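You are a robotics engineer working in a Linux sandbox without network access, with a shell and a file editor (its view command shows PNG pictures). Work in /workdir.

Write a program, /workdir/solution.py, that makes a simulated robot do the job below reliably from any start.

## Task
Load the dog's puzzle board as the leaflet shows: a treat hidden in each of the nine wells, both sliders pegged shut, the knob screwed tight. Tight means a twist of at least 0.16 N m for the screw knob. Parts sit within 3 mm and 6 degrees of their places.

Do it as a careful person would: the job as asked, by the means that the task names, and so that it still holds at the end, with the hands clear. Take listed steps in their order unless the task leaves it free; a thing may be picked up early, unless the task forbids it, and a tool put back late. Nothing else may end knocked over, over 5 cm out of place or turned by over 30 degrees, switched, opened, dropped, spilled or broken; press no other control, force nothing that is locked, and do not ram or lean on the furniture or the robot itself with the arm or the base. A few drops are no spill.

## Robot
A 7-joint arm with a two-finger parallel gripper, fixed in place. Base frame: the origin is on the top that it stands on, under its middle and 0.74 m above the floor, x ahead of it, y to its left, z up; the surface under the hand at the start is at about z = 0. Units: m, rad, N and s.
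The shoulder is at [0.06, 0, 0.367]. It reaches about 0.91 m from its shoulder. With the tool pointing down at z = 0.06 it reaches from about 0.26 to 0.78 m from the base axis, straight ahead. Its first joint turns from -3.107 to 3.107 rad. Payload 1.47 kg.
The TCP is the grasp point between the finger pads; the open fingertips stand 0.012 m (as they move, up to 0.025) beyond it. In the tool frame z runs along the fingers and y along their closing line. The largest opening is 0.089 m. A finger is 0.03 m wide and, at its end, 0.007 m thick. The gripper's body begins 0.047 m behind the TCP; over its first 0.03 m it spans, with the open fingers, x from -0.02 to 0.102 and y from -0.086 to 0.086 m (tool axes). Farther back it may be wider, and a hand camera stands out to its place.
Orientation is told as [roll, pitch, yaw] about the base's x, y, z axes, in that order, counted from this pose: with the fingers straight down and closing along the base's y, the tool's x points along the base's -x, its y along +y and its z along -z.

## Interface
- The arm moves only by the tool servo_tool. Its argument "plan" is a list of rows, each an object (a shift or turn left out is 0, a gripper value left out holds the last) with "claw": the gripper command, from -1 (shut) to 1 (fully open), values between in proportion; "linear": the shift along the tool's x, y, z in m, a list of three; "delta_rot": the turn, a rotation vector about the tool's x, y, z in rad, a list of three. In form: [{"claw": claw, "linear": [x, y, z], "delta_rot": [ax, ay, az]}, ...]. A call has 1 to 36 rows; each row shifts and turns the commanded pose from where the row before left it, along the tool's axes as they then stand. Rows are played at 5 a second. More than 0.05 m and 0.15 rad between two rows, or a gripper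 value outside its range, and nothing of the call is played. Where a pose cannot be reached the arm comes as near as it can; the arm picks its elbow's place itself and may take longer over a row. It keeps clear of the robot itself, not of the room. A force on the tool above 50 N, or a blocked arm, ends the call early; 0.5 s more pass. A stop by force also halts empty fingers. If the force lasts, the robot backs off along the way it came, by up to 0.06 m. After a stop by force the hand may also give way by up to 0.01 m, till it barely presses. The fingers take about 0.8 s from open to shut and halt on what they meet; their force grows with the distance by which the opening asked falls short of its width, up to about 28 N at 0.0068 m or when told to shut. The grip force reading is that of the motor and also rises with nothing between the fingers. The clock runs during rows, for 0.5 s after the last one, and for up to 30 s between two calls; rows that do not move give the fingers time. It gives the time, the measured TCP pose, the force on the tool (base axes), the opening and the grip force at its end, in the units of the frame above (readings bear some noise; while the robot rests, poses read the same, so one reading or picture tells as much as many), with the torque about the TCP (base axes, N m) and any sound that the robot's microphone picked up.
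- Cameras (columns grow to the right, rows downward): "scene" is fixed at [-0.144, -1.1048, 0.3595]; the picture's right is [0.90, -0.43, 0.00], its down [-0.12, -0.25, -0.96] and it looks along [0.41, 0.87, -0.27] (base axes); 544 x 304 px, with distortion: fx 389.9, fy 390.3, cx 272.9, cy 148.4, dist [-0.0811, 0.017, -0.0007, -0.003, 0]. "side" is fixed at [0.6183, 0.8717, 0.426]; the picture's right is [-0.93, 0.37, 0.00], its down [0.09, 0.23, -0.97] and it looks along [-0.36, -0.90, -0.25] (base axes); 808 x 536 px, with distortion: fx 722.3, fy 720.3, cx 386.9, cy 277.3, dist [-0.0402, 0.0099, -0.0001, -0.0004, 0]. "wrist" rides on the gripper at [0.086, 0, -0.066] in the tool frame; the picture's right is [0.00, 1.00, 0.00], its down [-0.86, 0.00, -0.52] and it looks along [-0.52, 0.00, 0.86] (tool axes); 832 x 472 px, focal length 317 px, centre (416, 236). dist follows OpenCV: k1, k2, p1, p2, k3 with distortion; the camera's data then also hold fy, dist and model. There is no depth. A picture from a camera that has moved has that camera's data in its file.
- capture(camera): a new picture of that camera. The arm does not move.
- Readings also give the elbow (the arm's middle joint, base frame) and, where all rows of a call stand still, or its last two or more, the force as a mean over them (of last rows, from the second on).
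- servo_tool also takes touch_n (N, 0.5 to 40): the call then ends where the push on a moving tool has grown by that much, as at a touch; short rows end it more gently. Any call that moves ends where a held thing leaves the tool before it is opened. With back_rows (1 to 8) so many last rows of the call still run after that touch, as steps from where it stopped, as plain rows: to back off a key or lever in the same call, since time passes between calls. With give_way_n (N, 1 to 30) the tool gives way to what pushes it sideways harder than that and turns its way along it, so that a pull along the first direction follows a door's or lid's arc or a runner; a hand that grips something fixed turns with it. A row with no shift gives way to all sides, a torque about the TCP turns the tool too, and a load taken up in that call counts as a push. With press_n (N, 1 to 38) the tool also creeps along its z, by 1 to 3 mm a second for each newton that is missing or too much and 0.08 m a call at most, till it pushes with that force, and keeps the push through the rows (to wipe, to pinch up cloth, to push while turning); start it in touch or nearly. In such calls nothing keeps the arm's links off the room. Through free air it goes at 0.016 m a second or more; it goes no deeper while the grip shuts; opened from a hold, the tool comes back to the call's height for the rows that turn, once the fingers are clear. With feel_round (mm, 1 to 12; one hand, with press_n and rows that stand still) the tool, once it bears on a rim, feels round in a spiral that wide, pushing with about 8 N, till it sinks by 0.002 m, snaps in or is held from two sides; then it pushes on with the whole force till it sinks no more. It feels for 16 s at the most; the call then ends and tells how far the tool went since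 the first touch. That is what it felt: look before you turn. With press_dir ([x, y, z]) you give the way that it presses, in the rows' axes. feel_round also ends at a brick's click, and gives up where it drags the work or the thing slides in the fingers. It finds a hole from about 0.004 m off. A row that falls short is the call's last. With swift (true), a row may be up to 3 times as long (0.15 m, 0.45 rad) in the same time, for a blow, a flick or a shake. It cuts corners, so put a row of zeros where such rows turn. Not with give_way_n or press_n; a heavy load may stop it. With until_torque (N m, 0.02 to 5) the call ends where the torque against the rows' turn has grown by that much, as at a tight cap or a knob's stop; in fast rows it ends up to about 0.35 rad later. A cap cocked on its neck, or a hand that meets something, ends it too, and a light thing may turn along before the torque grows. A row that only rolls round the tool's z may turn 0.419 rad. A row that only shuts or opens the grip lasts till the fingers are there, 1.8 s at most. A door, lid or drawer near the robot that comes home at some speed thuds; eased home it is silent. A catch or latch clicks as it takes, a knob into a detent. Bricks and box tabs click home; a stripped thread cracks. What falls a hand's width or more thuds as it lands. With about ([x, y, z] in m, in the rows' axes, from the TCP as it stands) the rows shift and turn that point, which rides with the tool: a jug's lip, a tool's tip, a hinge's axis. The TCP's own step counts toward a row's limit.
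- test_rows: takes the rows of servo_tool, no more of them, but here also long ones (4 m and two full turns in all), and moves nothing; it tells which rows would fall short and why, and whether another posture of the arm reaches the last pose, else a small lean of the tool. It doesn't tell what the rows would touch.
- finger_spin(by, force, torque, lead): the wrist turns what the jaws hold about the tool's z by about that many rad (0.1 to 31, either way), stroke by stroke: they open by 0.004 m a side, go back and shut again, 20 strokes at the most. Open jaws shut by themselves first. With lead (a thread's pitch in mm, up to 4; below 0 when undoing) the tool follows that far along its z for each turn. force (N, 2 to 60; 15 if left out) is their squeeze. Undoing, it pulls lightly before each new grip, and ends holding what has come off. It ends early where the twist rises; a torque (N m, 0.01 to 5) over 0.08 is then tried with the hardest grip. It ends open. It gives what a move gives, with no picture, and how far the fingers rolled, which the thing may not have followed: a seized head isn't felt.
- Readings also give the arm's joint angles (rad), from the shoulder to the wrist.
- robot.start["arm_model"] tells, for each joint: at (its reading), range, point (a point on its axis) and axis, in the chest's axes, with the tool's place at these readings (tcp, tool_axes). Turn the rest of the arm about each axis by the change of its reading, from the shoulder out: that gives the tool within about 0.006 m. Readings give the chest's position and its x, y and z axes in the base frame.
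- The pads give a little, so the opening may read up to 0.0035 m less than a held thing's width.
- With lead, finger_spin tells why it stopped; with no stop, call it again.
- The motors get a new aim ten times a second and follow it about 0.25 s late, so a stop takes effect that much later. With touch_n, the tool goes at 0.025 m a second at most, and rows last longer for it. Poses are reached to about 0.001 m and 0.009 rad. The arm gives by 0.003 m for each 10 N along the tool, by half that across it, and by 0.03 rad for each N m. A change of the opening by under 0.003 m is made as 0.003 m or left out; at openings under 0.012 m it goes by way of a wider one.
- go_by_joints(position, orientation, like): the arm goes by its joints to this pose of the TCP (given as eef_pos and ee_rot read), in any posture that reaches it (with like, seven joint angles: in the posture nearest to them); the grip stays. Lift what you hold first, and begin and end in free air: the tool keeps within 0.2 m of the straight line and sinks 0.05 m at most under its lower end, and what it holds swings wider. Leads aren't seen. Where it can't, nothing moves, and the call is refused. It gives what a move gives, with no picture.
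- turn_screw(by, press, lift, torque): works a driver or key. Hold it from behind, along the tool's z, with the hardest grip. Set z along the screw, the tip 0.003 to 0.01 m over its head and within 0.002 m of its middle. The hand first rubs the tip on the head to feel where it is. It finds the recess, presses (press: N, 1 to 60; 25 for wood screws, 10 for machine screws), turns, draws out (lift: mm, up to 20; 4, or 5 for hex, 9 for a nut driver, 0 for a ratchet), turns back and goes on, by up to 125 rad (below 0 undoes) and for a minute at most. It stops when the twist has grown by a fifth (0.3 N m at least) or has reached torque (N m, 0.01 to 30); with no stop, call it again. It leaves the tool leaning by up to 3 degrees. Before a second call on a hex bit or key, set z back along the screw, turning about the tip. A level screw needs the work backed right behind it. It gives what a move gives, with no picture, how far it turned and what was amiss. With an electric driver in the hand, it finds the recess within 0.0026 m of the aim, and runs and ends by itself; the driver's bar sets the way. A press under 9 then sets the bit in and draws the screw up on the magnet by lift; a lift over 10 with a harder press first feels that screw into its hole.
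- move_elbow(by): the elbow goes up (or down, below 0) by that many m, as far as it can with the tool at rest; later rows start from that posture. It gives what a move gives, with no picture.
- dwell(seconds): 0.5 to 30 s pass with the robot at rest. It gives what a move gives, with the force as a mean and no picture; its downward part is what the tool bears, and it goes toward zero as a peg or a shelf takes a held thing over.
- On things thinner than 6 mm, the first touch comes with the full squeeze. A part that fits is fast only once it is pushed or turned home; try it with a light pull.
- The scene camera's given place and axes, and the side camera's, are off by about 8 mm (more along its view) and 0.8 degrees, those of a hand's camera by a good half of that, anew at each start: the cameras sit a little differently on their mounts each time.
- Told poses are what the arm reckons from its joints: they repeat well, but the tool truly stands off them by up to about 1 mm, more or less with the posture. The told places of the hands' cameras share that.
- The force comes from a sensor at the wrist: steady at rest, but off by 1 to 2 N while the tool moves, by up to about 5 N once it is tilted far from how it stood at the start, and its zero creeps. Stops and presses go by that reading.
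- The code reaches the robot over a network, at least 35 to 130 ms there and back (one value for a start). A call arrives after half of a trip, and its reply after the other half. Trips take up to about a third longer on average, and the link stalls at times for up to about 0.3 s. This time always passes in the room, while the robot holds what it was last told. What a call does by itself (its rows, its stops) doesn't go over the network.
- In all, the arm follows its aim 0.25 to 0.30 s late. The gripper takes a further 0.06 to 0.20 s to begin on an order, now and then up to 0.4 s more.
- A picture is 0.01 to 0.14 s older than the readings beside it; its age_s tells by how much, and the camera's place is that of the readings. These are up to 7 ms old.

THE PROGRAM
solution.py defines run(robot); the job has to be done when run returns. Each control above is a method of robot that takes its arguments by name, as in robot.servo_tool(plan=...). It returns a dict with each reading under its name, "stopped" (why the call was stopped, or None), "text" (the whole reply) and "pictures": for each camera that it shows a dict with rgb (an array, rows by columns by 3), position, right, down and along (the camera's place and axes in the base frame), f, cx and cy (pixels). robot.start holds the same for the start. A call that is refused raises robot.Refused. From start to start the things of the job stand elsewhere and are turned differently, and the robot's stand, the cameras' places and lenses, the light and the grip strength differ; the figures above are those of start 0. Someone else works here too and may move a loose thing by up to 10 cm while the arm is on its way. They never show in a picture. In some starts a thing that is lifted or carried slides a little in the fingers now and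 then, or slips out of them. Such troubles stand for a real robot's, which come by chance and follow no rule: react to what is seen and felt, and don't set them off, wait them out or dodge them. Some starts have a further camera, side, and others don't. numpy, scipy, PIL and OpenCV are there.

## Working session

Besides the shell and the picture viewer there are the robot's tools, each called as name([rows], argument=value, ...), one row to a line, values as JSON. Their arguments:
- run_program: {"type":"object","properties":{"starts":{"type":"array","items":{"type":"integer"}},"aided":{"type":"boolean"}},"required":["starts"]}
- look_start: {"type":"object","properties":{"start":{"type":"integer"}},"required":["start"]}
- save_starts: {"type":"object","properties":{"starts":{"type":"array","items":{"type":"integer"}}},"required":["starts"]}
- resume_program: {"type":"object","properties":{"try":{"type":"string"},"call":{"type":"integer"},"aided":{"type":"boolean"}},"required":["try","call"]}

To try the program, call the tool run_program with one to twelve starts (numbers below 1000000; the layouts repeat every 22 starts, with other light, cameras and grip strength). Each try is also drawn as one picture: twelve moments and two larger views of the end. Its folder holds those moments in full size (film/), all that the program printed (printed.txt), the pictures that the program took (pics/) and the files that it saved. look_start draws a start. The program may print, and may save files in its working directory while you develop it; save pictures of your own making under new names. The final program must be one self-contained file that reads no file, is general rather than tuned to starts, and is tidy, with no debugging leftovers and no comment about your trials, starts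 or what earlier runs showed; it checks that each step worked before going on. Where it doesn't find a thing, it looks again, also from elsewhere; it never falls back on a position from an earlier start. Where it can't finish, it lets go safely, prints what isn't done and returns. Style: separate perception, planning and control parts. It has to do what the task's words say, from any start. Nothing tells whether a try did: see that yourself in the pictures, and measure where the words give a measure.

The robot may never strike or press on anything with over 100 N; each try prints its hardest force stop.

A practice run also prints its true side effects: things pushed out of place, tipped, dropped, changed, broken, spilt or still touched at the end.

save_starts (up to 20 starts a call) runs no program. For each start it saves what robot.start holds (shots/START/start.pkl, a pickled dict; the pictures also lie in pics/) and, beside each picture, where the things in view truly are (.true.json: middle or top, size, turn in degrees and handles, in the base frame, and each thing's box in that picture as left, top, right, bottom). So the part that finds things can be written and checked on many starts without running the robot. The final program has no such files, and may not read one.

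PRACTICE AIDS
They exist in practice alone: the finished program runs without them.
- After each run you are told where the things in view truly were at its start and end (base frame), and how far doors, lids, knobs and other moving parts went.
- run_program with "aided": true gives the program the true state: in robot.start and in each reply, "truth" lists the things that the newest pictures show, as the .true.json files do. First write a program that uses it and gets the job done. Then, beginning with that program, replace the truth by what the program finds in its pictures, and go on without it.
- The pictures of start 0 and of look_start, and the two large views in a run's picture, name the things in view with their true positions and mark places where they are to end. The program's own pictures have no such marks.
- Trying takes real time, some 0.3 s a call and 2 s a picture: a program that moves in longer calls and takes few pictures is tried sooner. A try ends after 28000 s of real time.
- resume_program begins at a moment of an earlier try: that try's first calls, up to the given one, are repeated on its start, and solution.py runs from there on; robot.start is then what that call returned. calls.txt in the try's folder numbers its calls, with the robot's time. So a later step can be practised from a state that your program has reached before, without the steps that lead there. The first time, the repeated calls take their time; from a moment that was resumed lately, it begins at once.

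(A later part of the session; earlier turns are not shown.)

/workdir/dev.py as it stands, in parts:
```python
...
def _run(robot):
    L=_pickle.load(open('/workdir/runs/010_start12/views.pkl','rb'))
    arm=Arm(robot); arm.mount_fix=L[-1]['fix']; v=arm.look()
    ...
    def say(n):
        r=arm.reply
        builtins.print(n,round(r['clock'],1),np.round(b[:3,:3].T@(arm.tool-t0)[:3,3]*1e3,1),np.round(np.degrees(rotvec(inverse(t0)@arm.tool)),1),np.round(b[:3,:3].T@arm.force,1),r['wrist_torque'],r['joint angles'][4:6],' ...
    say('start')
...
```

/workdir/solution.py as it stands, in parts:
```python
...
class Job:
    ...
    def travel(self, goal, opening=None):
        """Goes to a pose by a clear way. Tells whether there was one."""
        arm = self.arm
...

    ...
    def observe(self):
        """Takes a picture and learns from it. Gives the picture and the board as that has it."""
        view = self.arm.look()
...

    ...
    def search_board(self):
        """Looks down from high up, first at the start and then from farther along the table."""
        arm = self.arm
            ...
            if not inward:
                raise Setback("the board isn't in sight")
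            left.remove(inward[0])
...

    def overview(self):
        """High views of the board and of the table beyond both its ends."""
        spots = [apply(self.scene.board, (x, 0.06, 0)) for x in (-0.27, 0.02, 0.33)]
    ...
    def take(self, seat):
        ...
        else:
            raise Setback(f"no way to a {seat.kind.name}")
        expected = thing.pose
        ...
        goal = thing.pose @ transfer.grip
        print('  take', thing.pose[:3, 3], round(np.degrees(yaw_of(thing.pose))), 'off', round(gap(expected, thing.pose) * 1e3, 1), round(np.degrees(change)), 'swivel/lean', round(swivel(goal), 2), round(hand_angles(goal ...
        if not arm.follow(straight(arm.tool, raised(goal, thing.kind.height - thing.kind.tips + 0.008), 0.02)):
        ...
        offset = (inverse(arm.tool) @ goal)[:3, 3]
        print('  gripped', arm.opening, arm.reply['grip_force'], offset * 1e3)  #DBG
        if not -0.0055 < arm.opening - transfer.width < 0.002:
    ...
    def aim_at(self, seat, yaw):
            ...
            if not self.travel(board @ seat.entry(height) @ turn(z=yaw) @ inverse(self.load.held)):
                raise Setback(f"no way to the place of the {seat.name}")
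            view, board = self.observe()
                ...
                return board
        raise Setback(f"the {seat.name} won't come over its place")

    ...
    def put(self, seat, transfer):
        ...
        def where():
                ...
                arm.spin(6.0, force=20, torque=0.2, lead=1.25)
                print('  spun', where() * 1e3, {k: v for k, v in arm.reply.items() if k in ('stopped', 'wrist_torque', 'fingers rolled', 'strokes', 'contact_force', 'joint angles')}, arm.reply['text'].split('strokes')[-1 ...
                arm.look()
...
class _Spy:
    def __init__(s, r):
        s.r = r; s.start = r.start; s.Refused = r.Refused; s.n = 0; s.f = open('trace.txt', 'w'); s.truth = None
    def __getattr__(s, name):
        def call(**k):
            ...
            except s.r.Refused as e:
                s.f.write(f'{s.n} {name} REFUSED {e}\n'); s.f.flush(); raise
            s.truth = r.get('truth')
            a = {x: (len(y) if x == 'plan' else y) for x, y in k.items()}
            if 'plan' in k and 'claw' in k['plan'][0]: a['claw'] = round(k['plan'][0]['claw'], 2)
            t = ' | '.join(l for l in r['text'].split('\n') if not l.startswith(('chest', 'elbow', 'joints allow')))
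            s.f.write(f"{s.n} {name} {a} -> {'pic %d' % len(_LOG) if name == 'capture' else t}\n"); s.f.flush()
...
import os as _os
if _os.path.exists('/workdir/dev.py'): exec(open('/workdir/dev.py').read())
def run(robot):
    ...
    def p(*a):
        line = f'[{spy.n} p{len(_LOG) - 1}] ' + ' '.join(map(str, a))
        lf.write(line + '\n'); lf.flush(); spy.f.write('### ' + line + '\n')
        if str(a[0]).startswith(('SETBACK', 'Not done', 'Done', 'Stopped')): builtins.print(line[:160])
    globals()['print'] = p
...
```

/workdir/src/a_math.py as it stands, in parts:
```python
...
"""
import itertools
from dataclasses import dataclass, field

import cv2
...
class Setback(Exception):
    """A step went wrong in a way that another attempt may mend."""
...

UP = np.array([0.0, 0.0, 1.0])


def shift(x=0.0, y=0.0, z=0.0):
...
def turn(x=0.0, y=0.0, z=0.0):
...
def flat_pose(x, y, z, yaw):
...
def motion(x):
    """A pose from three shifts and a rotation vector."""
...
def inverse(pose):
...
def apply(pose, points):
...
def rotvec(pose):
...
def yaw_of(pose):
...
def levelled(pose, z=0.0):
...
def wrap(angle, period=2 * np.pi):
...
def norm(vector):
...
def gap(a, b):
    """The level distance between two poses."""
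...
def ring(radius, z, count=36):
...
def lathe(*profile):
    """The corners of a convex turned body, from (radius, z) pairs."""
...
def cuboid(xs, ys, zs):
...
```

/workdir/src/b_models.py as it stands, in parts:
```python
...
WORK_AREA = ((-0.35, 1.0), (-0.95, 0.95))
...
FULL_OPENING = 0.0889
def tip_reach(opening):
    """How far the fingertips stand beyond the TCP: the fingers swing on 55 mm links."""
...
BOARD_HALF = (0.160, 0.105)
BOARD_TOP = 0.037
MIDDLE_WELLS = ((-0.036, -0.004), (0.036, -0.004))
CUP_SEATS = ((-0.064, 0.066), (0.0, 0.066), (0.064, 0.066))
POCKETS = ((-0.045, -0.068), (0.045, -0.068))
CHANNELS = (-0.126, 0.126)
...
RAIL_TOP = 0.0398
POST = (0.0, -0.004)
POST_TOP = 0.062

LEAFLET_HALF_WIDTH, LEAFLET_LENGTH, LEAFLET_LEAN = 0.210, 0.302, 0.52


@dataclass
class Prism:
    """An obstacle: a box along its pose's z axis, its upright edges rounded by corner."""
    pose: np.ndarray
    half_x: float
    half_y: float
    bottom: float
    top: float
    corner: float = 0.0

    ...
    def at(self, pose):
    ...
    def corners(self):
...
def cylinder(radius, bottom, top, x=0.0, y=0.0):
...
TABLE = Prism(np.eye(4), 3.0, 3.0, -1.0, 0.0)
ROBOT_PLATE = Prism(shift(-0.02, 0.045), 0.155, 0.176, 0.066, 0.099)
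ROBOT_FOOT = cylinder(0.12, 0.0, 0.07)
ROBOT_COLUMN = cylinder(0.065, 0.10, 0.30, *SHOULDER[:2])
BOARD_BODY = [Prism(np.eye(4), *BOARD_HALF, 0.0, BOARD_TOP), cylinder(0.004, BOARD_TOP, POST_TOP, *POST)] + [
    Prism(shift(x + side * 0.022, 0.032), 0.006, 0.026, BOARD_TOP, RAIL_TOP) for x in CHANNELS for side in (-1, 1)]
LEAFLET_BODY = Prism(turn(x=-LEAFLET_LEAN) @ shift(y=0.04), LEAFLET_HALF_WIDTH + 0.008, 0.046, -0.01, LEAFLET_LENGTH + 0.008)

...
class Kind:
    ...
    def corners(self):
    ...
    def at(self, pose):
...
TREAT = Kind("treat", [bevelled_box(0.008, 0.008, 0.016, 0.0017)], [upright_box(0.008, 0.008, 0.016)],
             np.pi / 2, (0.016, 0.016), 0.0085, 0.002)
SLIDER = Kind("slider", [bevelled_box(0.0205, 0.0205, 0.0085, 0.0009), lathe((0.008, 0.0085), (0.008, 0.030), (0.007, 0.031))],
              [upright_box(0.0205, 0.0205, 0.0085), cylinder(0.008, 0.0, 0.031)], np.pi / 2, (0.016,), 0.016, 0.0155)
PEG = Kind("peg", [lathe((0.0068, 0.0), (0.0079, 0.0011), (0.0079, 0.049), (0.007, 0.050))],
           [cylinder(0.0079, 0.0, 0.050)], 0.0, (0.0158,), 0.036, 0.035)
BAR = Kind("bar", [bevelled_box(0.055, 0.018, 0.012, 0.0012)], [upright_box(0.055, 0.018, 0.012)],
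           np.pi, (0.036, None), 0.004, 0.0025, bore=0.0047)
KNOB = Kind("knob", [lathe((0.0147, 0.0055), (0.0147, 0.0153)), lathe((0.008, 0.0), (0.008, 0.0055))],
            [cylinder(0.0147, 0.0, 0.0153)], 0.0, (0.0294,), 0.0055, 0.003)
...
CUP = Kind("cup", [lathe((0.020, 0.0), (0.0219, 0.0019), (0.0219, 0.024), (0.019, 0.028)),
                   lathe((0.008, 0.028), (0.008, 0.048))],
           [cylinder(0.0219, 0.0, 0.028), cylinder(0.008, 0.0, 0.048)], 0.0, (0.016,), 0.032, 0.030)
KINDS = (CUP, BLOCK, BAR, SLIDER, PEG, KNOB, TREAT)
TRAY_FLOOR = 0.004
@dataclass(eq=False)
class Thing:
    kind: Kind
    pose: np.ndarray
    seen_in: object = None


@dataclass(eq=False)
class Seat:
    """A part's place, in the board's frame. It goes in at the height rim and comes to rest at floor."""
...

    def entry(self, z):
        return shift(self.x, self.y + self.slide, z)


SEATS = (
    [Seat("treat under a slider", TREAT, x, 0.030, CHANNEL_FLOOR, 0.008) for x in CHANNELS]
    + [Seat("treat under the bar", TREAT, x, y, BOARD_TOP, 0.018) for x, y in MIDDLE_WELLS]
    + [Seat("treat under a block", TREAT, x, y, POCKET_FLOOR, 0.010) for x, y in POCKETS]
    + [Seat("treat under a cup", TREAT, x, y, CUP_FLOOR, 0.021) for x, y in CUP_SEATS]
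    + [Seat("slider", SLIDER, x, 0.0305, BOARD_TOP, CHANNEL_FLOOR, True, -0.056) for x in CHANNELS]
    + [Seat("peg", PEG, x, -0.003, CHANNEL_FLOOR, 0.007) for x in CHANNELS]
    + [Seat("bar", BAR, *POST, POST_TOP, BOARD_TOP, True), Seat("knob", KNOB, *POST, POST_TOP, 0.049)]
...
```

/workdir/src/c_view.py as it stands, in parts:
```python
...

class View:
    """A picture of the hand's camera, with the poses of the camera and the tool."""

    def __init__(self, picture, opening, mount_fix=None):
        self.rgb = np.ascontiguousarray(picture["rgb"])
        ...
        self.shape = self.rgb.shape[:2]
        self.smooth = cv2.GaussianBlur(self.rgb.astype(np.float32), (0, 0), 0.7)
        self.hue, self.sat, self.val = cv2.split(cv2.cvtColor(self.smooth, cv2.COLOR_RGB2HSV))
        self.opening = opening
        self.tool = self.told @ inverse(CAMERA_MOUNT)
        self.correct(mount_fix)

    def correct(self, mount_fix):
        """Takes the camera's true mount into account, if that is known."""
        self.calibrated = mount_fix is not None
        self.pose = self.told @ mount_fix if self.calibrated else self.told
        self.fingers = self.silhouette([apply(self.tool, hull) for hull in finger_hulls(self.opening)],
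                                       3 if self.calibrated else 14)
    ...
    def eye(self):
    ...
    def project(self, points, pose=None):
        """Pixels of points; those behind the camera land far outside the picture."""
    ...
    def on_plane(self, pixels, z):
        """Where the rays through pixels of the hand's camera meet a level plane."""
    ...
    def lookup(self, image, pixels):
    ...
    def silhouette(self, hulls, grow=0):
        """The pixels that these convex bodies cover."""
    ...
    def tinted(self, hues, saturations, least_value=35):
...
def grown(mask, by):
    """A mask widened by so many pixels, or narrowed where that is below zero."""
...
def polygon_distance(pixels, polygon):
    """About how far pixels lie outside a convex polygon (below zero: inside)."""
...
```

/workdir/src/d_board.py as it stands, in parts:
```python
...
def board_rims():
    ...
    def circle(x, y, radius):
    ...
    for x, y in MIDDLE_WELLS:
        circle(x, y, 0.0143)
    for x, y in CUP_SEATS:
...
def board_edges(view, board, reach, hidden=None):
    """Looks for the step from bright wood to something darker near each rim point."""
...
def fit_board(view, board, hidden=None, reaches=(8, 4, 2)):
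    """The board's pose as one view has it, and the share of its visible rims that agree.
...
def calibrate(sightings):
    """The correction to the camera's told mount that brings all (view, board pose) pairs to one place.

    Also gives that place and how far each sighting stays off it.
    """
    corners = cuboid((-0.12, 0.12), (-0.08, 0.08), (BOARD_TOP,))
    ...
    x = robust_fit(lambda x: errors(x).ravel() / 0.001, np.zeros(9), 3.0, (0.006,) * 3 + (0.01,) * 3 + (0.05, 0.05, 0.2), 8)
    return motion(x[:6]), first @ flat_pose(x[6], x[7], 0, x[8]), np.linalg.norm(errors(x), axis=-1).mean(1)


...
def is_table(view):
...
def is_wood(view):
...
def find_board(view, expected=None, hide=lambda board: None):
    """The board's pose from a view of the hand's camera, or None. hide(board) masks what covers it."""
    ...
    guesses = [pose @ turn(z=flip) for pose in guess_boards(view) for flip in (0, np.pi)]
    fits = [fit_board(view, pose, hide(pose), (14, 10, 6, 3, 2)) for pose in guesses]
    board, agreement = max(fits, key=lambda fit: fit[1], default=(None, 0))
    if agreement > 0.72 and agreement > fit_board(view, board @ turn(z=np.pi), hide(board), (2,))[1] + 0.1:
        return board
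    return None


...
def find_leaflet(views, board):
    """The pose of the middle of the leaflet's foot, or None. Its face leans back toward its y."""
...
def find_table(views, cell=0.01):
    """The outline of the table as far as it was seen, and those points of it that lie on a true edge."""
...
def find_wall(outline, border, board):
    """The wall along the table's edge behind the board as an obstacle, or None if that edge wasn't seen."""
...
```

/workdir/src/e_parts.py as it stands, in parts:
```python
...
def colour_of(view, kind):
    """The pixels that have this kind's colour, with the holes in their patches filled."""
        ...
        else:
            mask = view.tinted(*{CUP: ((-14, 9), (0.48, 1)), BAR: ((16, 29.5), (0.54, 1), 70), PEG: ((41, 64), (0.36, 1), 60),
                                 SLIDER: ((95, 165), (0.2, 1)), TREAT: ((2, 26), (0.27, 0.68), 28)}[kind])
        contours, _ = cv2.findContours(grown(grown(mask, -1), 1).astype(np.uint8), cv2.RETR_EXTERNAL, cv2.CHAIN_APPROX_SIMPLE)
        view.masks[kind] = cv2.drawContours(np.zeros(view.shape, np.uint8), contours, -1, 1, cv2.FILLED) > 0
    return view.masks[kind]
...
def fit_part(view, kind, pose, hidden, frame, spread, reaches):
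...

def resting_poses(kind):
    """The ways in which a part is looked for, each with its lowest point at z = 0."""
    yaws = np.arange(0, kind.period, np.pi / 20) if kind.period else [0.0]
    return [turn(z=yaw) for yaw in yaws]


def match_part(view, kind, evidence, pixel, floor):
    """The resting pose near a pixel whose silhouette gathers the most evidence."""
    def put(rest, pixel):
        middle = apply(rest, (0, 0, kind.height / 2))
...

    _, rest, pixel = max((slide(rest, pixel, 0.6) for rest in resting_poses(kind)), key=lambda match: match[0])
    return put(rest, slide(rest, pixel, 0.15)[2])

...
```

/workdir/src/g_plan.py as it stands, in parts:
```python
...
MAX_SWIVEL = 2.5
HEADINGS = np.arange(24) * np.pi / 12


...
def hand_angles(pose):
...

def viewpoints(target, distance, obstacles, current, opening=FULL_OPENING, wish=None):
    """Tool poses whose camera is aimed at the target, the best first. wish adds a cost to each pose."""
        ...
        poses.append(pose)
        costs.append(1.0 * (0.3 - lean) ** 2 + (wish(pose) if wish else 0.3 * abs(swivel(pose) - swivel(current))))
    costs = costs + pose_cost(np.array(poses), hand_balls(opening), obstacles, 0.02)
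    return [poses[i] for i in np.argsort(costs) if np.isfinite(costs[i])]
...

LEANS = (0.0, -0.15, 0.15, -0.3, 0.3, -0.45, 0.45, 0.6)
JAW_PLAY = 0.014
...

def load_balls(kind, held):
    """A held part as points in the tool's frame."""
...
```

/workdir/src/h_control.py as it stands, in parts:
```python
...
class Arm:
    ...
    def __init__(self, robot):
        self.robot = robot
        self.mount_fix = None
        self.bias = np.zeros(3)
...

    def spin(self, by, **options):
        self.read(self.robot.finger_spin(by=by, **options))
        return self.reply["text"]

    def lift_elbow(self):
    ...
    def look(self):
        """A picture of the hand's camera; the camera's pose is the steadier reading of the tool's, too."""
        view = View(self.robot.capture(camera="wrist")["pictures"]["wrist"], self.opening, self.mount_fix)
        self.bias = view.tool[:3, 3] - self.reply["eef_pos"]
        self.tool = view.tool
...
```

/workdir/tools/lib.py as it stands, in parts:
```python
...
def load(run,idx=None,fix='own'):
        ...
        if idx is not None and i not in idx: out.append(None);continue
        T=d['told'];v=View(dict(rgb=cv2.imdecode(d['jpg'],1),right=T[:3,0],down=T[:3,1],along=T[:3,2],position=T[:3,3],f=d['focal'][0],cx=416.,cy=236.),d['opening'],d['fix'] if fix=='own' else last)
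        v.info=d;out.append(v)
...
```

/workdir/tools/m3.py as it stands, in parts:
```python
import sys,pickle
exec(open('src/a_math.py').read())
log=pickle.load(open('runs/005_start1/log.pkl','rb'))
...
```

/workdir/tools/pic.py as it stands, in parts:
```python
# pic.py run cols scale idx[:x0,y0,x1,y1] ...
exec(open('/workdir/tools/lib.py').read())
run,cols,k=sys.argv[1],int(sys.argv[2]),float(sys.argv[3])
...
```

View /tmp/a.png

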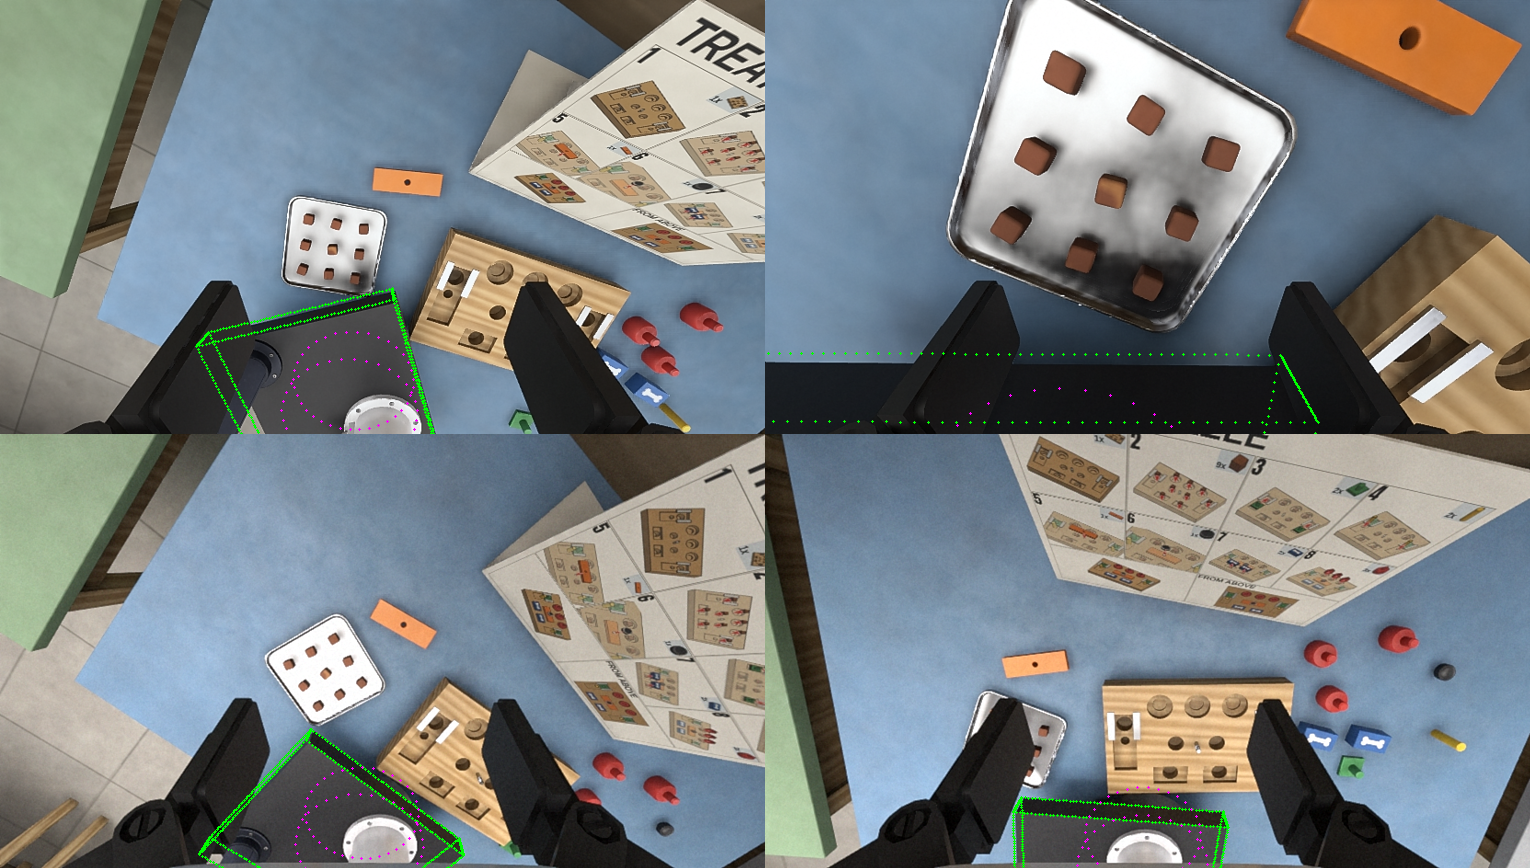

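```bash
cd /workdir; cp -r src /tmp/src_old; python3 - <<'E'
import re
def sub(path, a, b, n=1):
    s=open(path).read(); assert a in s,(path,a); open(path,'w').write(s.replace(a,b) if n==0 else s.replace(a,b,n))
# models
sub('src/b_models.py','CHANNEL_FLOOR, 0.007) for x in CHANNELS]','CHANNEL_FLOOR, 0.011) for x in CHANNELS]')
sub('src/b_models.py','''BOARD_BODY = [Prism(np.eye(4), *BOARD_HALF, 0.0, BOARD_TOP), cylinder(0.004, BOARD_TOP, POST_TOP, *POST)] + [
    Prism(shift(x + side * 0.022, 0.032), 0.006, 0.026, BOARD_TOP, RAIL_TOP) for x in CHANNELS for side in (-1, 1)]
''','''BOARD_SLAB = Prism(np.eye(4), *BOARD_HALF, 0.0, BOARD_TOP)
RAILS = [Prism(shift(x + side * 0.022, 0.032), 0.006, 0.026, BOARD_TOP, RAIL_TOP) for x in CHANNELS for side in (-1, 1)]
BOARD_BODY = [BOARD_SLAB, cylinder(0.004, BOARD_TOP, POST_TOP, *POST)] + RAILS
''')
sub('src/b_models.py','''POST_TOP = 0.062
''','''POST_TOP = 0.062
THREAD_LENGTH, THREAD_PITCH = 0.0075, 0.00125
WELL_RADIUS = 0.0143
''')
sub('src/b_models.py','''class Thing:
    kind: Kind
    pose: np.ndarray
    seen_in: object = None
''','''class Thing:
    """A loose part, with the view that last showed it and the number of failed attempts to take it."""
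    kind: Kind
    pose: np.ndarray
    seen_in: object = None
    misses: int = 0
''')
sub('src/b_models.py','''    def entry(self, z):
        return shift(self.x, self.y + self.slide, z)
''','''    def entry(self, z):
        return shift(self.x, self.y + self.slide, z)

    def turns(self):
        """The indices into HEADINGS by which the part may be turned in its place."""
        return range(0, len(HEADINGS), int(round(self.kind.period / HEADINGS[1])) if self.keyed else 1)


def table_seat(kind):
    return Seat(f"{kind.name} on the table", kind, 0.0, 0.0, 0.0, 0.0)
''')
sub('src/a_math.py','''UP = np.array([0.0, 0.0, 1.0])
''','''UP = np.array([0.0, 0.0, 1.0])
HEADINGS = np.arange(24) * np.pi / 12
''')
sub('src/g_plan.py','HEADINGS = np.arange(24) * np.pi / 12\n','')
sub('src/d_board.py','circle(x, y, 0.0143)','circle(x, y, WELL_RADIUS)')
# view
sub('src/c_view.py','''class View:
''','''@dataclass
class Calibration:
    """How the hand's camera truly sits, from its told pose, and the gains that undo its colour cast."""
    mount: np.ndarray
    gains: np.ndarray


class View:
''')
sub('src/c_view.py','opening, mount_fix=None):','opening, calibration=None):')
sub('src/c_view.py','''        self.smooth = cv2.GaussianBlur(self.rgb.astype(np.float32), (0, 0), 0.7)
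        self.hue, self.sat, self.val = cv2.split(cv2.cvtColor(self.smooth, cv2.COLOR_RGB2HSV))
''','')
sub('src/c_view.py','''        self.correct(mount_fix)

    def correct(self, mount_fix):
        """Takes the camera's true mount into account, if that is known."""
        self.calibrated = mount_fix is not None
        self.pose = self.told @ mount_fix if self.calibrated else self.told
''','''        self.correct(calibration)

    def correct(self, calibration):
        """Takes the camera's calibration into account, if that is known."""
        self.calibrated = calibration is not None
        self.pose = self.told @ calibration.mount if self.calibrated else self.told
        balanced = self.rgb * calibration.gains if self.calibrated else self.rgb
        self.smooth = cv2.GaussianBlur(balanced.astype(np.float32), (0, 0), 0.7)
        self.hue, self.sat, self.val = cv2.split(cv2.cvtColor(self.smooth, cv2.COLOR_RGB2HSV))
''')
sub('src/d_board.py','''    """The correction to the camera's told mount that brings all (view, board pose) pairs to one place.

    Also gives that place and how far each sighting stays off it.
    """''','''    """The calibration that brings all (view, board pose) pairs to one place and gives the wood its hue.

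    Also gives that place and how far each sighting stays off it.
    """''')
sub('src/d_board.py','''    return motion(x[:6]), first @ flat_pose(x[6], x[7], 0, x[8]), np.linalg.norm(errors(x), axis=-1).mean(1)
''','''    wood = np.vstack([view.smooth[view.silhouette([BOARD_SLAB.at(board).corners()]) & is_wood(view) & ~view.fingers]
                      for view, board in sightings])
    colour = np.median(wood[wood[:, 0] >= np.percentile(wood[:, 0], 40)], axis=0)
    calibration = Calibration(motion(x[:6]), WOOD_COLOUR * colour[1] / colour)
    return calibration, first @ flat_pose(x[6], x[7], 0, x[8]), np.linalg.norm(errors(x), axis=-1).mean(1)
''')
sub('src/b_models.py','BOARD_TOP = 0.037\n','BOARD_TOP = 0.037\nWOOD_COLOUR = np.array([1.22, 1.0, 0.735])\n')
sub('src/d_board.py','''    fits = [fit_board(view, pose, hide(pose), (14, 10, 6, 3, 2)) for pose in guesses]
    board, agreement = max(fits, key=lambda fit: fit[1], default=(None, 0))
    if agreement > 0.72 and agreement > fit_board(view, board @ turn(z=np.pi), hide(board), (2,))[1] + 0.1:
        return board
    return None
''','''    guesses = [pose for pose in guesses if expected is None or pose[:3, 0] @ expected[:3, 0] > 0]
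    fits = [fit_board(view, pose, hide(pose), (14, 10, 6, 3, 2)) for pose in guesses]
    board, agreement = max(fits, key=lambda fit: fit[1], default=(None, 0))
    if agreement < 0.72 or expected is None and agreement < fit_board(view, board @ turn(z=np.pi), None, (2,))[1] + 0.1:
        return None
    return board
''')
# parts
sub('src/e_parts.py','''        else:
            mask = view.tinted(*{CUP: ((-14, 9), (0.48, 1)), BAR: ((16, 29.5), (0.54, 1), 70), PEG: ((41, 64), (0.36, 1), 60),
                                 SLIDER: ((95, 165), (0.2, 1)), TREAT: ((2, 26), (0.27, 0.68), 28)}[kind])
''','''        elif kind is TREAT:
            mask = view.tinted((5, 25), (0.3, 0.66), 50) | view.tinted((3, 25), (0.42, 0.78), 18) & (view.val <= 50)
        else:
            mask = view.tinted(*{CUP: ((-14, 9), (0.48, 1)), BAR: ((16, 29.5), (0.54, 1), 70),
                                 PEG: ((37.5, 64), (0.42, 1), 45), SLIDER: ((95, 165), (0.2, 1), 25)}[kind])
''')
sub('src/e_parts.py','''def resting_poses(kind):
    """The ways in which a part is looked for, each with its lowest point at z = 0."""
    yaws = np.arange(0, kind.period, np.pi / 20) if kind.period else [0.0]
    return [turn(z=yaw) for yaw in yaws]


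def match_part(view, kind, evidence, pixel, floor):
    """The resting pose near a pixel whose silhouette gathers the most evidence."""
''','''def match_part(view, kind, evidence, pixel, floor):
    """The upright pose near a pixel whose silhouette gathers the most evidence."""
''')
sub('src/e_parts.py','''    _, rest, pixel = max((slide(rest, pixel, 0.6) for rest in resting_poses(kind)), key=lambda match: match[0])
''','''    yaws = np.arange(0, kind.period, np.pi / 20) if kind.period else [0.0]
    _, rest, pixel = max((slide(turn(z=yaw), pixel, 0.6) for yaw in yaws), key=lambda match: match[0])
''')
open('src/e_parts.py','a').write('''

def holds_treat(view, board, seat, hidden):
    """Whether a treat is seen down in its well, with nothing of it out on the rim."""
    def within(radius, low, high):
        return view.silhouette([apply(board @ shift(seat.x, seat.y), lathe((radius, low), (radius, high)))])

    top = seat.floor + TREAT.height
    well = within(WELL_RADIUS, seat.rim, max(seat.rim, top)) & within(WELL_RADIUS, seat.floor, top)
    treat = colour_of(view, TREAT) & ~hidden
    inside, outside = (treat & well).sum(), (treat & within(0.026, seat.rim, seat.rim + 0.016) & ~grown(well, 2)).sum()
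    face = within(TREAT.widths[0] / 2, top, top).sum()
    print('   well', round(inside / max(face, 1), 2), round(outside / max(face, 1), 2))  #DBG
    return inside > 0.5 * face > 0 and outside < 0.12 * inside


def holds_part(view, board, seat, hidden):
    """Whether a part is seen in its seat, by what stands out of the board."""
    sunk = min(seat.rim, BOARD_TOP) - seat.floor
    hulls = [np.c_[hull[:, :2], np.maximum(hull[:, 2], min(sunk, hull[:, 2].max()))] for hull in seat.kind.hulls]
    home, shown = board @ seat.home(), replace(seat.kind, hulls=hulls)
    view.masks[shown] = colour_of(view, seat.kind)
    pose, agreement = fit_part(view, shown, home, hidden, home, (0.003, 0.003, 1e-6, 1e-6, 1e-6, 0.1), (6, 3, 2))
    in_sight, coloured = coverage(view, shown, pose, hidden)
    turned = abs(yaw_of(inverse(home) @ pose)) if seat.keyed else 0.0
    print('   seat', seat.name, np.round([agreement, in_sight, coloured, gap(pose, home) * 1e3, np.degrees(turned)], 2))  #DBG
    return agreement > 0.5 and in_sight > 0.4 and coloured > 0.7 and gap(pose, home) < 0.0026 and turned < 0.09
''')
sub('src/a_math.py','import dataclass, field','import dataclass, replace')
# control
sub('src/h_control.py','self.mount_fix = None','self.calibration = None')
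sub('src/h_control.py','''        view = View(self.robot.capture(camera="wrist")["pictures"]["wrist"], self.opening, self.mount_fix)
''','''        reply = self.robot.capture(camera="wrist")
        self.opening = reply.get("opening", self.opening)
        view = View(reply["pictures"]["wrist"], self.opening, self.calibration)
''')
sub('src/h_control.py','''    def spin(self, by, **options):
        self.read(self.robot.finger_spin(by=by, **options))
        return self.reply["text"]
''','''    def feel(self, force, radius):
        """Presses straight down and feels round for an opening."""
        down = (self.tool[:3, :3].T @ -UP).tolist()
        self.follow([self.tool] * 3, press_n=force, feel_round=radius * 1000, press_dir=down)

    def roll(self, angle, step, **options):
        """Turns the tool about its own axis."""
        count = int(np.ceil(abs(angle) / step))
        return self.follow([self.tool @ turn(z=angle * (k + 1) / count) for k in range(count)], **options)

    def spin(self, angle, torque):
        self.read(self.robot.finger_spin(by=angle, force=20, torque=torque, lead=THREAD_PITCH * 1000))
''')
E
cat > src/f_scene.py <<'E'


# =============================================================================
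# Perception: what is known about the table
# =============================================================================

class Scene:
    def __init__(self):
        self.board = self.leaflet = self.wall = self.table = None
        self.loose = []
        self.filled = []
        self.last_seen = {}  # for each kind, where one of them went missing
        self.overviews = []

    def parts(self, kind):
        return [thing for thing in self.loose if thing.kind is kind]

    def forget(self, thing):
        self.loose.remove(thing)
        self.last_seen[thing.kind] = thing.pose[:3, 3]

    def obstacles(self, but=None):
        found = [TABLE, ROBOT_PLATE, ROBOT_FOOT, ROBOT_COLUMN]
        found += [] if self.board is None else [body.at(self.board) for body in BOARD_BODY]
        found += [] if self.leaflet is None else [LEAFLET_BODY.at(self.leaflet)]
        found += [] if self.wall is None else [self.wall]
        found += [body.at(self.board @ seat.home()) for seat in self.filled for body in seat.kind.bodies]
        return found + [body.at(t.pose) for t in self.loose if t is not but for body in t.kind.bodies]

    def map_room(self, views):
        self.overviews = views
        self.leaflet = find_leaflet(views, self.board)
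        self.table, border = find_table(views)
        self.wall = find_wall(self.table, border, self.board)

    def table_points(self, spacing, inset):
        """A grid of points on the table, so far inside its edges."""
        grid = cuboid(np.arange(*WORK_AREA[0], spacing), np.arange(*WORK_AREA[1], spacing), (0.0,))
        return grid[polygon_distance(grid[:, :2], self.table) < -inset]

    def bare_points(self, room):
        """Points of the table with that much bare top round them."""
        points = self.table_points(0.03, room)
        discs = points[:, None] + np.vstack([ring(room, 0, 16), ring(room / 2, 0, 8)])
        bare = np.zeros(discs.shape[:2], bool)
        for view in self.overviews:
            pixels = view.project(discs)
            bare |= view.inside(pixels) & view.lookup(is_table(view), pixels)
        low = [o for o in self.obstacles() if o is not TABLE]
        return points[bare.all(1) & (np.min([o.distance(points + (0, 0, 0.01)) for o in low], axis=0) > room)]

    def fixtures(self, view):
        """The pixels that the robot and the leaflet cover."""
        hulls = [body.corners() for body in (ROBOT_PLATE, ROBOT_FOOT, ROBOT_COLUMN)]
        if self.leaflet is not None:
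            hulls.append(LEAFLET_BODY.at(self.leaflet).corners())
        return view.fingers | view.silhouette(hulls, 2)

    def covers(self, view, board, but=None):
        """The pixels that the parts on the board cover."""
        seats = [seat for seat in self.filled if seat.kind is not TREAT and seat is not but]
        return view.silhouette([hull for seat in seats for hull in seat.kind.at(board @ seat.home())], 4)

    def track_board(self, view, hidden):
        """The board as this view has it, or None; a shift of the board is taken over."""
        hidden = hidden | self.fixtures(view)
        if board_edges(view, self.board, 2, hidden).sought < 90 and is_wood(view).mean() < 0.08:
            return None
        board = find_board(view, self.board, lambda pose: hidden | self.covers(view, pose))
        if board is not None:
            self.board = levelled(board)
        return board

    def shows_filled(self, view, board, seat):
        if seat.kind is TREAT:
            return holds_treat(view, board, seat, view.fingers)
        above = [s for s in self.filled if s.floor + s.kind.height > seat.floor + 0.013 and s.kind is not seat.kind]
        hulls = [hull for s in above for hull in s.kind.at(board @ s.home())]
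        hulls += [rail.at(board).corners() for rail in RAILS if seat.kind is SLIDER]
        return holds_part(view, board, seat, view.fingers | view.silhouette(hulls, 2) & ~colour_of(view, seat.kind))

    def notice(self, view, hidden):
        """Brings the things that stand on the table up to date: adds, moves and forgets them."""
        hidden = hidden | self.fixtures(view) | self.covers(view, self.board)
        hidden |= view.silhouette([BOARD_SLAB.at(self.board).corners()], 1)
        table = is_table(view)

        def floor_at(pixel, kind):
            if kind is not TREAT:
                return 0.0
            around = view.project(view.on_plane(pixel, 0.01) + ring(0.022, 0.0))
            return 0.0 if view.lookup(table, around).mean() > 0.5 else TRAY_FLOOR

        for kind in KINDS:
            found = [p for p in find_parts(view, kind, hidden, floor_at)
                     if polygon_distance(p[None, :2, 3], self.table) < 0.02 and norm(p[:3, 3] - view.eye) < 0.7]
            poses = list(found)
            for thing in self.parts(kind):
                shown, coloured = coverage(view, kind, thing.pose, hidden)
                distances = [gap(pose, thing.pose) for pose in poses]
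                if min(distances, default=1) < 0.016:
                    pose = poses.pop(int(np.argmin(distances)))
                    change = wrap(yaw_of(pose) - yaw_of(thing.pose), kind.period) if kind.period else 0.0
                    thing.pose, thing.seen_in = flat_pose(*pose[:3, 3], yaw_of(thing.pose) + change), view
                elif shown > 0.7 and coloured < 0.3 or any(gap(pose, thing.pose) < 0.016 for pose in found):
                    self.forget(thing)
            self.loose += [Thing(kind, pose, view) for pose in poses]
            hidden = hidden | view.silhouette([hull for t in self.parts(kind) for hull in kind.at(t.pose)], 2)
E
python3 - <<'E'
s=open('/workdir/src/g_plan.py').read()
i=s.index('LEANS = (0.0')
s=s[:i]+'''LEANS = (0.0, -0.15, 0.15, -0.3, 0.3, -0.45, 0.45, -0.55, 0.6)
JAW_PLAY = 0.014
HOVER = 0.045


@dataclass(eq=False)
class Grip:
    """How to take a thing: the tool's pose on it, its width there, and the way back from there."""
    thing: Thing
    pose: np.ndarray
    width: float
    back: np.ndarray
    cost: float

    def tool(self, off=0.0):
        return shift(*(self.back * off)) @ self.thing.pose @ self.pose


def grip_pose(kind, lean):
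    """The tool's pose in the frame of a part that it holds, with the camera toward x; None if too little is held."""
    tips = max(kind.tips, kind.lowest_tip + 0.015 * abs(np.sin(lean)))
    middle = (tips + kind.height) / 2
    if kind.height - tips < 0.005:
        return None
    return hand_pose((0, 0, middle), 0, lean) @ shift(z=(middle - tips) / np.cos(lean))


def grip_headings(kind):
    """For each width of a part, the indices into HEADINGS that close on it, with how far askew they are."""
    if len(kind.widths) == 1:
        return [(kind.widths[0], [(step, 0) for step in range(24)])]
    askew = (0, -1, 1) if kind is TREAT else (0,)
    return [(width, [((step + a) % 24, a) for step in (first, first + 12) for a in askew])
            for first, width in zip((0, 6), kind.widths) if width]


def load_balls(kind, held):
    """A held part as points in the tool's frame."""
    points = []
    for body in kind.bodies:
        xs, ys = (np.linspace(-h, h, int(h / 0.005) + 2) for h in (body.half_x, body.half_y))
        grid = cuboid(xs, ys, (body.bottom, body.top))
        if body.corner:
            grid[:, :2] *= np.minimum(1, body.corner / (np.linalg.norm(grid[:, :2], axis=1, keepdims=True) + 1e-9))
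        points.append(apply(held, grid))
    return np.pad(np.vstack(points), ((0, 0), (0, 1)))


def release_height(seat, board, grip, width):
    """How low a part can be brought before the fingers would touch the board."""
    tool = board @ seat.entry(seat.floor) @ grip
    lifts = np.arange(0, 0.045, 0.0005)
    gaps = clearances(np.array([raised(tool, z) for z in lifts]), hand_balls(width + 0.008),
                      [body.at(board) for body in [BOARD_SLAB] + RAILS]).min(0)
    return seat.floor + lifts[np.argmax(gaps > 0.0014)]


def taking_costs(poses, width, obstacles):
    """For each tool pose the cost of gripping there, and the way back: straight up, else along the tool."""
    balls = hand_balls(width + JAW_PLAY)
    there = pose_cost(poses, balls, obstacles, 0.001)
    if not np.isfinite(there).any():
        return there, np.tile(UP, (len(poses), 1))
    upward = np.maximum(there, pose_cost(raised(poses, HOVER), balls, obstacles, 0.004))
    axial = np.maximum(there, pose_cost(poses @ shift(z=-HOVER), balls, obstacles, 0.004)) + 0.5
    return np.minimum(upward, axial), np.where((upward <= axial)[:, None], UP, -poses[:, :3, 2])


def giving_costs(seat, board, grip, width, obstacles):
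    """The cost of bringing a part into its seat, for each of HEADINGS as the part's turn there."""
    grips = np.array([turn(z=heading) @ grip for heading in HEADINGS])
    balls, z = hand_balls(width + 0.008), seat.floor
    if seat.kind is TREAT and seat.rim:
        z = RAIL_TOP + 0.002 - apply(grip, balls[:, :3])[:, 2].min()
    places = [shift(seat.x, seat.y + dy, z) for dy in {0.0, seat.slide}]
    costs = np.max([pose_cost(raised(board @ place @ grips, up), balls, obstacles, least_gap)
                    for place in places for up, least_gap in ((0, 0.001), (HOVER, 0.004))], axis=0)
    return costs + (3 * grips[:, 1, 1] ** 2 if seat.slide else 0)


def grips_for(thing, seat, board, obstacles):
    """The grips that bring a thing to its seat without a new one, the best first."""
    kind, found = thing.kind, []
    for lean in LEANS[:1] if kind is KNOB and seat.rim else LEANS:
        tips = grip_pose(kind, lean)
        for width, headings in grip_headings(kind) if tips is not None else ():
            grip = tips @ shift(z=-tip_reach(width))
            poses = np.array([turn(z=HEADINGS[step]) @ grip for step, _ in headings])
            taking, backs = taking_costs(thing.pose @ poses, width, obstacles)
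            if np.isfinite(taking).any():
                giving = giving_costs(seat, board, grip, width, obstacles)
                for (step, askew), pose, cost, back in zip(headings, poses, taking, backs):
                    cost += min(giving[(step + more) % 24] for more in seat.turns())
                    found.append(Grip(thing, pose, width, back, cost + 2.5 * abs(lean) + 5 * width + 3 * abs(askew)))
    return sorted((grip for grip in found if np.isfinite(grip.cost)), key=lambda grip: grip.cost)


def best_turn(seat, board, held, width, obstacles):
    """The turn of a held part in its seat that suits the arm best, or None."""
    costs = giving_costs(seat, board, inverse(held), width, obstacles)
    best = min(seat.turns(), key=lambda step: costs[step])
    return HEADINGS[best] if np.isfinite(costs[best]) else None


def resting_place(points, position):
    """Of these bare points, the one that is easy to reach and near a position, as a pose."""
    if not len(points):
        raise Setback("there is no free room on the table")
    costs = [4 * abs(polar(p)[0] - 0.43) + norm(p - position) + max(0, abs(polar(p)[1]) - 1.8) for p in points]
    return shift(*points[int(np.argmin(costs))])
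'''
open('/workdir/src/g_plan.py','w').write(s)
E
cat > src/i_job.py <<'E'


# =============================================================================
# Control: moving and looking with the scene in mind
# =============================================================================

HIGH = 0.40


@dataclass(eq=False)
class Load:
    """The part in the hand, its pose in the tool's frame, the jaws' opening on it and the failures with it."""
    kind: Kind
    held: np.ndarray
    opening: float
    misses: int = 0


class Mover:
    """Gets the hand about without touching anything, and keeps the scene up to date."""

    def __init__(self, robot):
        self.arm = Arm(robot)
        self.scene = Scene()
        self.load = None

    def balls(self, opening=None):
        balls = [hand_balls(self.arm.opening)] + ([] if opening is None else [hand_balls(opening)])
        return np.vstack(balls + ([load_balls(self.load.kind, self.load.held)] if self.load else []))

    def travel(self, goal, opening=None):
        """Goes to a pose by a clear way. Tells whether there was one."""
        arm = self.arm
        for way in itertools.islice(routes(arm.tool, goal, self.balls(opening), self.scene.obstacles()), 0, 16, 2):
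            if arm.can_follow(way):
                arrived = arm.follow(way, opening)
                self.check_load()
                if not arrived:
                    raise Setback(f"the arm stopped on its way ({arm.stopped})")
                arm.lift_elbow()
                return True
        return False

    def check_load(self):
        if self.load and self.arm.opening < self.load.opening - 0.006:
            kind, self.load = self.load.kind, None
            self.scene.last_seen[kind] = self.arm.tool[:3, 3] * (1, 1, 0)
            raise Setback(f"the {kind.name} slipped out of the fingers")

    def stand_off(self):
        """Goes high up, and there takes the arm's easiest posture."""
        arm = self.arm
        radius, azimuth = polar(arm.tool[:3, 3])
        for change in (0, 0.3, -0.3, 0.6, -0.6):
            goal = hand_pose(from_polar(np.clip(radius, 0.36, 0.42), azimuth + change, 0.34), azimuth + change, 0.2)
            if np.isfinite(pose_cost(goal[None], self.balls(), self.scene.obstacles(), 0.08)[0]) and self.travel(goal):
                arm.change_posture(goal)
                self.check_load()
                return

    def observe(self):
        """Takes a picture and learns from it. Gives the picture and the board as that has it."""
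        view = self.arm.look()
        self.check_load()
        if not view.calibrated:
            return view, find_board(view, self.scene.board)
        hidden = np.zeros(view.shape, bool)
        if self.load:
            held = fit_held(view, self.load.kind, self.load.held)
            self.load.held = self.load.held if held is None else held
            hidden = view.silhouette(self.load.kind.at(view.tool @ self.load.held), 6)
        board = self.scene.track_board(view, hidden)
        self.scene.notice(view, hidden)
        return view, board

    def look_at(self, target, distance, swivelled=None, lean=None):
        """Observes a place, if that can be done, with the hand about so swivelled and leaning."""
        def wish(pose):
            turning = 0.3 * abs(swivel(pose) - swivel(self.arm.tool)) if swivelled is None else 3 * abs(swivel(pose) - swivelled)
            return turning + (0 if lean is None else 6 * abs(hand_angles(pose)[1] - lean))

        opening = None if self.load else FULL_OPENING
        for pose in viewpoints(np.asarray(target, float), distance, self.balls(opening), self.scene.obstacles(), wish)[:4]:
            if self.travel(pose, opening):
                return self.observe()
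        return None, None

    def search_board(self):
        """Looks down from high up, first at the start and then from farther along the table."""
        arm = self.arm
        radius, azimuth = polar(arm.tool[:3, 3])
        radius = np.clip(radius, 0.40, 0.48)
        arm.line(raised(arm.tool, max(0.0, HIGH - arm.tool[2, 3])), opening=FULL_OPENING)
        arm.change_posture(hand_pose(from_polar(radius, azimuth, HIGH), azimuth, 0.3))
        views, left = [], [azimuth + 0.4 * k for k in (1, -1, 2, -2, 3, -3, 4, -4)]
        while True:
            views.append(arm.look())
            board = find_board(views[-1])
            if board is not None:
                return levelled(board), views
            table = find_table(views)[0]
            inward = [a for a in left if abs(a) < 2.4 and polygon_distance(from_polar(radius, a, 0)[None, :2], table) < -0.12]
            if not inward:
                raise Setback("the board isn't in sight")
            left.remove(inward[0])
            self.travel(hand_pose(from_polar(radius, inward[0], HIGH), inward[0], 0.3))

    def overview(self):
        """High views of the board and of the table beyond both its ends."""
        spots = [apply(self.scene.board, (x, 0.06, 0)) for x in (-0.27, 0.02, 0.33)]
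        spots.sort(key=lambda spot: polar(spot)[1])
        if norm(spots[0] - self.arm.tool[:3, 3]) > norm(spots[-1] - self.arm.tool[:3, 3]):
            spots.reverse()
        views = []
        for radius, azimuth in map(polar, spots):
            lean = float(np.interp(radius, (0.25, 0.55), (0.2, 0.5)))
            if self.travel(hand_pose(from_polar(np.clip(radius + 0.06, 0.40, 0.60), azimuth, HIGH), azimuth, lean)):
                views.append(self.arm.look())
        return views

    def survey(self):
        """Finds the board, the room's fixtures, the camera's calibration and the loose parts."""
        arm, scene = self.arm, self.scene
        scene.board, first = self.search_board()
        scene.map_room(first)
        seen = [(view, find_board(view, scene.board)) for view in self.overview()]
        scene.board = next((levelled(board) for _, board in seen[::-1] if board is not None), scene.board)
        scene.map_room(first + [view for view, _ in seen])
        for swivelled, distance in ((-1.7, 0.23), (0.0, 0.20), (1.7, 0.23)):
            seen.append(self.look_at(apply(scene.board, (0, 0.03, BOARD_TOP)), distance, swivelled, 0.0))
        sightings = [(view, board) for view, board in seen if board is not None]
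        if len(sightings) < 4:
            raise Setback("the board wasn't seen from enough sides")
        calibration, board, errors = calibrate(sightings)
        print('calibrated', calibration.mount[:3, 3] * 1e3, calibration.gains, errors * 1e3)  #DBG
        if errors.max() > 0.0035:
            raise Setback("the board didn't stay in one place")
        arm.calibration, scene.board = calibration, board
        for view in first:
            view.correct(calibration)
        for view in (view for view, _ in seen if view is not None):
            view.correct(calibration)
            scene.notice(view, view.fingers)
        print('loose', [len(scene.parts(k)) for k in KINDS])  #DBG

    def refind_board(self):
        """Looks for a board that isn't where it was, from higher up and from several sides."""
        for distance, swivelled in ((0.3, None), (0.38, 0.0), (0.38, 1.2), (0.38, -1.2)):
            if self.look_at(self.scene.board[:3, 3], distance, swivelled)[1] is not None:
                return
        raise Setback("the board isn't in sight")

    def search(self, kind):
        """Looks for a part where one went missing, then all over the table."""
        scene = self.scene
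        origin = scene.last_seen.get(kind, scene.board[:3, 3])
        spots = sorted((p for p in scene.table_points(0.2, 0.0) if 0.15 < polar(p)[0] < 0.9), key=lambda p: norm(p - origin))
        for spot, swivelled in [(origin, None), (origin, 1.2), (origin, -1.2)] + [(spot, None) for spot in spots]:
            self.look_at(spot, 0.3, swivelled)
            if scene.parts(kind):
                return
        raise Setback(f"no {kind.name} is in sight")

    def confirm(self, seat):
        """Tells whether a seat is seen to hold its part, looking from other sides too if need be."""
        for swivelled in (None, 0.0, 1.3, -1.3):
            place = apply(self.scene.board, (seat.x, seat.y, BOARD_TOP))
            view, board = self.observe() if swivelled is None else self.look_at(place, 0.2, swivelled)
            if board is not None and self.scene.shows_filled(view, board, seat):
                return True
        return False


# =============================================================================
# Control: taking and putting
# =============================================================================

TWIST_NEEDED, TWIST_ASKED = 0.16, 0.22


class Handler(Mover):
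    def take(self, grips):
        """Takes a thing by the first of these grips that the arm gets to. Tells whether there was one."""
        for grip in grips[:6]:
            if self.travel(grip.tool(HOVER), grip.width + JAW_PLAY):
                self.sight(grip.thing)
                self.close_on(grip)
                return True
        return False

    def sight(self, thing):
        """Measures the thing under the hand anew."""
        expected, name = thing.pose, thing.kind.name
        view, _ = self.observe()
        if thing.seen_in is not view:
            for swivelled in (0.8, -0.8):
                view, _ = self.look_at(expected[:3, 3], 0.2, swivelled)
                if thing.seen_in is view or thing not in self.scene.loose:
                    break
            thing.misses += 1
            if thing in self.scene.loose and thing.seen_in is not view:
                self.scene.forget(thing)
            raise Setback(f"the {name} wasn't seen where it had been")
        print('  take', thing.pose[:3, 3], 'off', round(gap(expected, thing.pose) * 1e3, 1), round(np.degrees(norm(rotvec(inverse(expected) @ thing.pose)))), 'swivel/lean', round(swivel(view.tool), 2), round(hand_angles(view.tool)[1], 2), self.arm.reply['joint angles'])  #DBG
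        if gap(expected, thing.pose) > 0.006 or norm(rotvec(inverse(expected) @ thing.pose)) > 0.2:
            raise Setback(f"the {name} lies otherwise than it seemed")

    def close_on(self, grip):
        arm, thing, kind = self.arm, grip.thing, grip.thing.kind

        def back_off(reason):
            thing.misses += 1
            arm.jaws(grip.width + JAW_PLAY)
            arm.line(shift(*(grip.back * HOVER)) @ arm.tool, 0.02)
            raise Setback(reason)

        arm.line(grip.tool(kind.height - kind.tips + 0.008), 0.02)
        arm.line(grip.tool(), 0.005, touch_n=6)
        if (arm.tool - grip.tool())[:3, 3] @ grip.back > 0.003:
            back_off(f"the fingers met something at the {kind.name}")
        arm.jaws(0.0)
        offset = (inverse(arm.tool) @ grip.tool())[:3, 3]
        print('  gripped', arm.opening, arm.reply['grip_force'], offset * 1e3)  #DBG
        if not -0.0055 < arm.opening - grip.width < 0.002:
            back_off(f"the jaws didn't close on the {kind.name}")
        self.scene.loose.remove(thing)
        self.load = Load(kind, shift(offset[0], 0, offset[2]) @ inverse(squared(kind, grip.pose)), arm.opening)
        arm.line(shift(*(grip.back * HOVER)) @ arm.tool, 0.02)
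        self.check_load()

    def let_go(self):
        arm = self.arm
        opening, self.load = self.load.opening + 0.010, None
        arm.jaws(opening)
        arm.line(raised(arm.tool, HOVER + 0.005), 0.02)

    def set_down(self):
        """Stands the load on a free spot of the table."""
        arm, scene, load = self.arm, self.scene, self.load
        place = resting_place(scene.bare_points(0.09), arm.tool[:3, 3])
        yaw = best_turn(table_seat(load.kind), place, load.held, load.opening, scene.obstacles())
        if yaw is None or not self.travel(raised(place @ turn(z=yaw), 0.03) @ inverse(load.held)):
            raise Setback(f"no way to set the {load.kind.name} down")
        self.observe()
        place = place @ turn(z=yaw)
        arm.line(raised(place, 0.012) @ inverse(load.held), 0.02)
        arm.line(raised(place, -0.006) @ inverse(load.held), 0.002, touch_n=3)
        self.check_load()
        scene.loose.append(Thing(load.kind, levelled(arm.tool @ load.held)))
        self.let_go()
        self.observe()

    def aim_at(self, seat):
        """Hovers over the seat and measures the board and the load. Gives the part's pose over the seat, at z = 0."""
        scene, load, board = self.scene, self.load, self.scene.board
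        height = shift(z=max(seat.rim, RAIL_TOP) + 0.014)
        for _ in range(5):
            yaw = best_turn(seat, board, load.held, load.opening, scene.obstacles())
            if yaw is None or not self.travel(board @ seat.entry(0) @ turn(z=yaw) @ height @ inverse(load.held)):
                raise Setback(f"no way to the place of the {seat.name}")
            view, board = self.observe()
            if board is None:
                self.refind_board()
                board = scene.board
                continue
            print('  aim', board[:3, 3], round(np.degrees(yaw_of(board)), 2), 'swivel', round(swivel(view.tool), 2), self.arm.reply['joint angles'])  #DBG
            entry = board @ seat.entry(0) @ turn(z=yaw)
            error = inverse(entry @ height) @ view.tool @ load.held
            if norm(error[:3, 3]) < 0.007 and norm(rotvec(error)) < 0.06:
                return board, entry
        raise Setback(f"the {seat.name} won't come over its place")

    def put(self, seat):
        """Brings the load into its seat and lets go of it there."""
        arm, load = self.arm, self.load
        board, entry = self.aim_at(seat)
        if seat.kind is TREAT:
            grip = inverse(board @ seat.entry(0)) @ entry @ inverse(load.held)
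            goal = entry @ shift(z=release_height(seat, board, grip, load.opening)) @ inverse(load.held)
            arm.settle(raised(goal, 0.006))
            arm.line(goal, 0.003, touch_n=4)
            self.check_load()
            print('  down', (arm.tool - goal)[:3, 3] * 1e3, bool(arm.stopped))  #DBG
            if arm.tool[2, 3] > goal[2, 3] + 0.003:
                self.withdraw("the treat met the rim of its well")
        else:
            self.insert(seat, entry)
        if seat.slide:
            self.slide_shut(seat, board)
        if seat.kind is KNOB:
            self.start_thread()
        else:
            self.let_go()

    def withdraw(self, reason):
        self.arm.line(raised(self.arm.tool, 0.035), 0.004, touch_n=15)
        self.check_load()
        raise Setback(reason)

    def insert(self, seat, entry):
        """Lowers the load to the bottom of its seat, feeling for the opening where it meets the rim."""
        arm, load = self.arm, self.load
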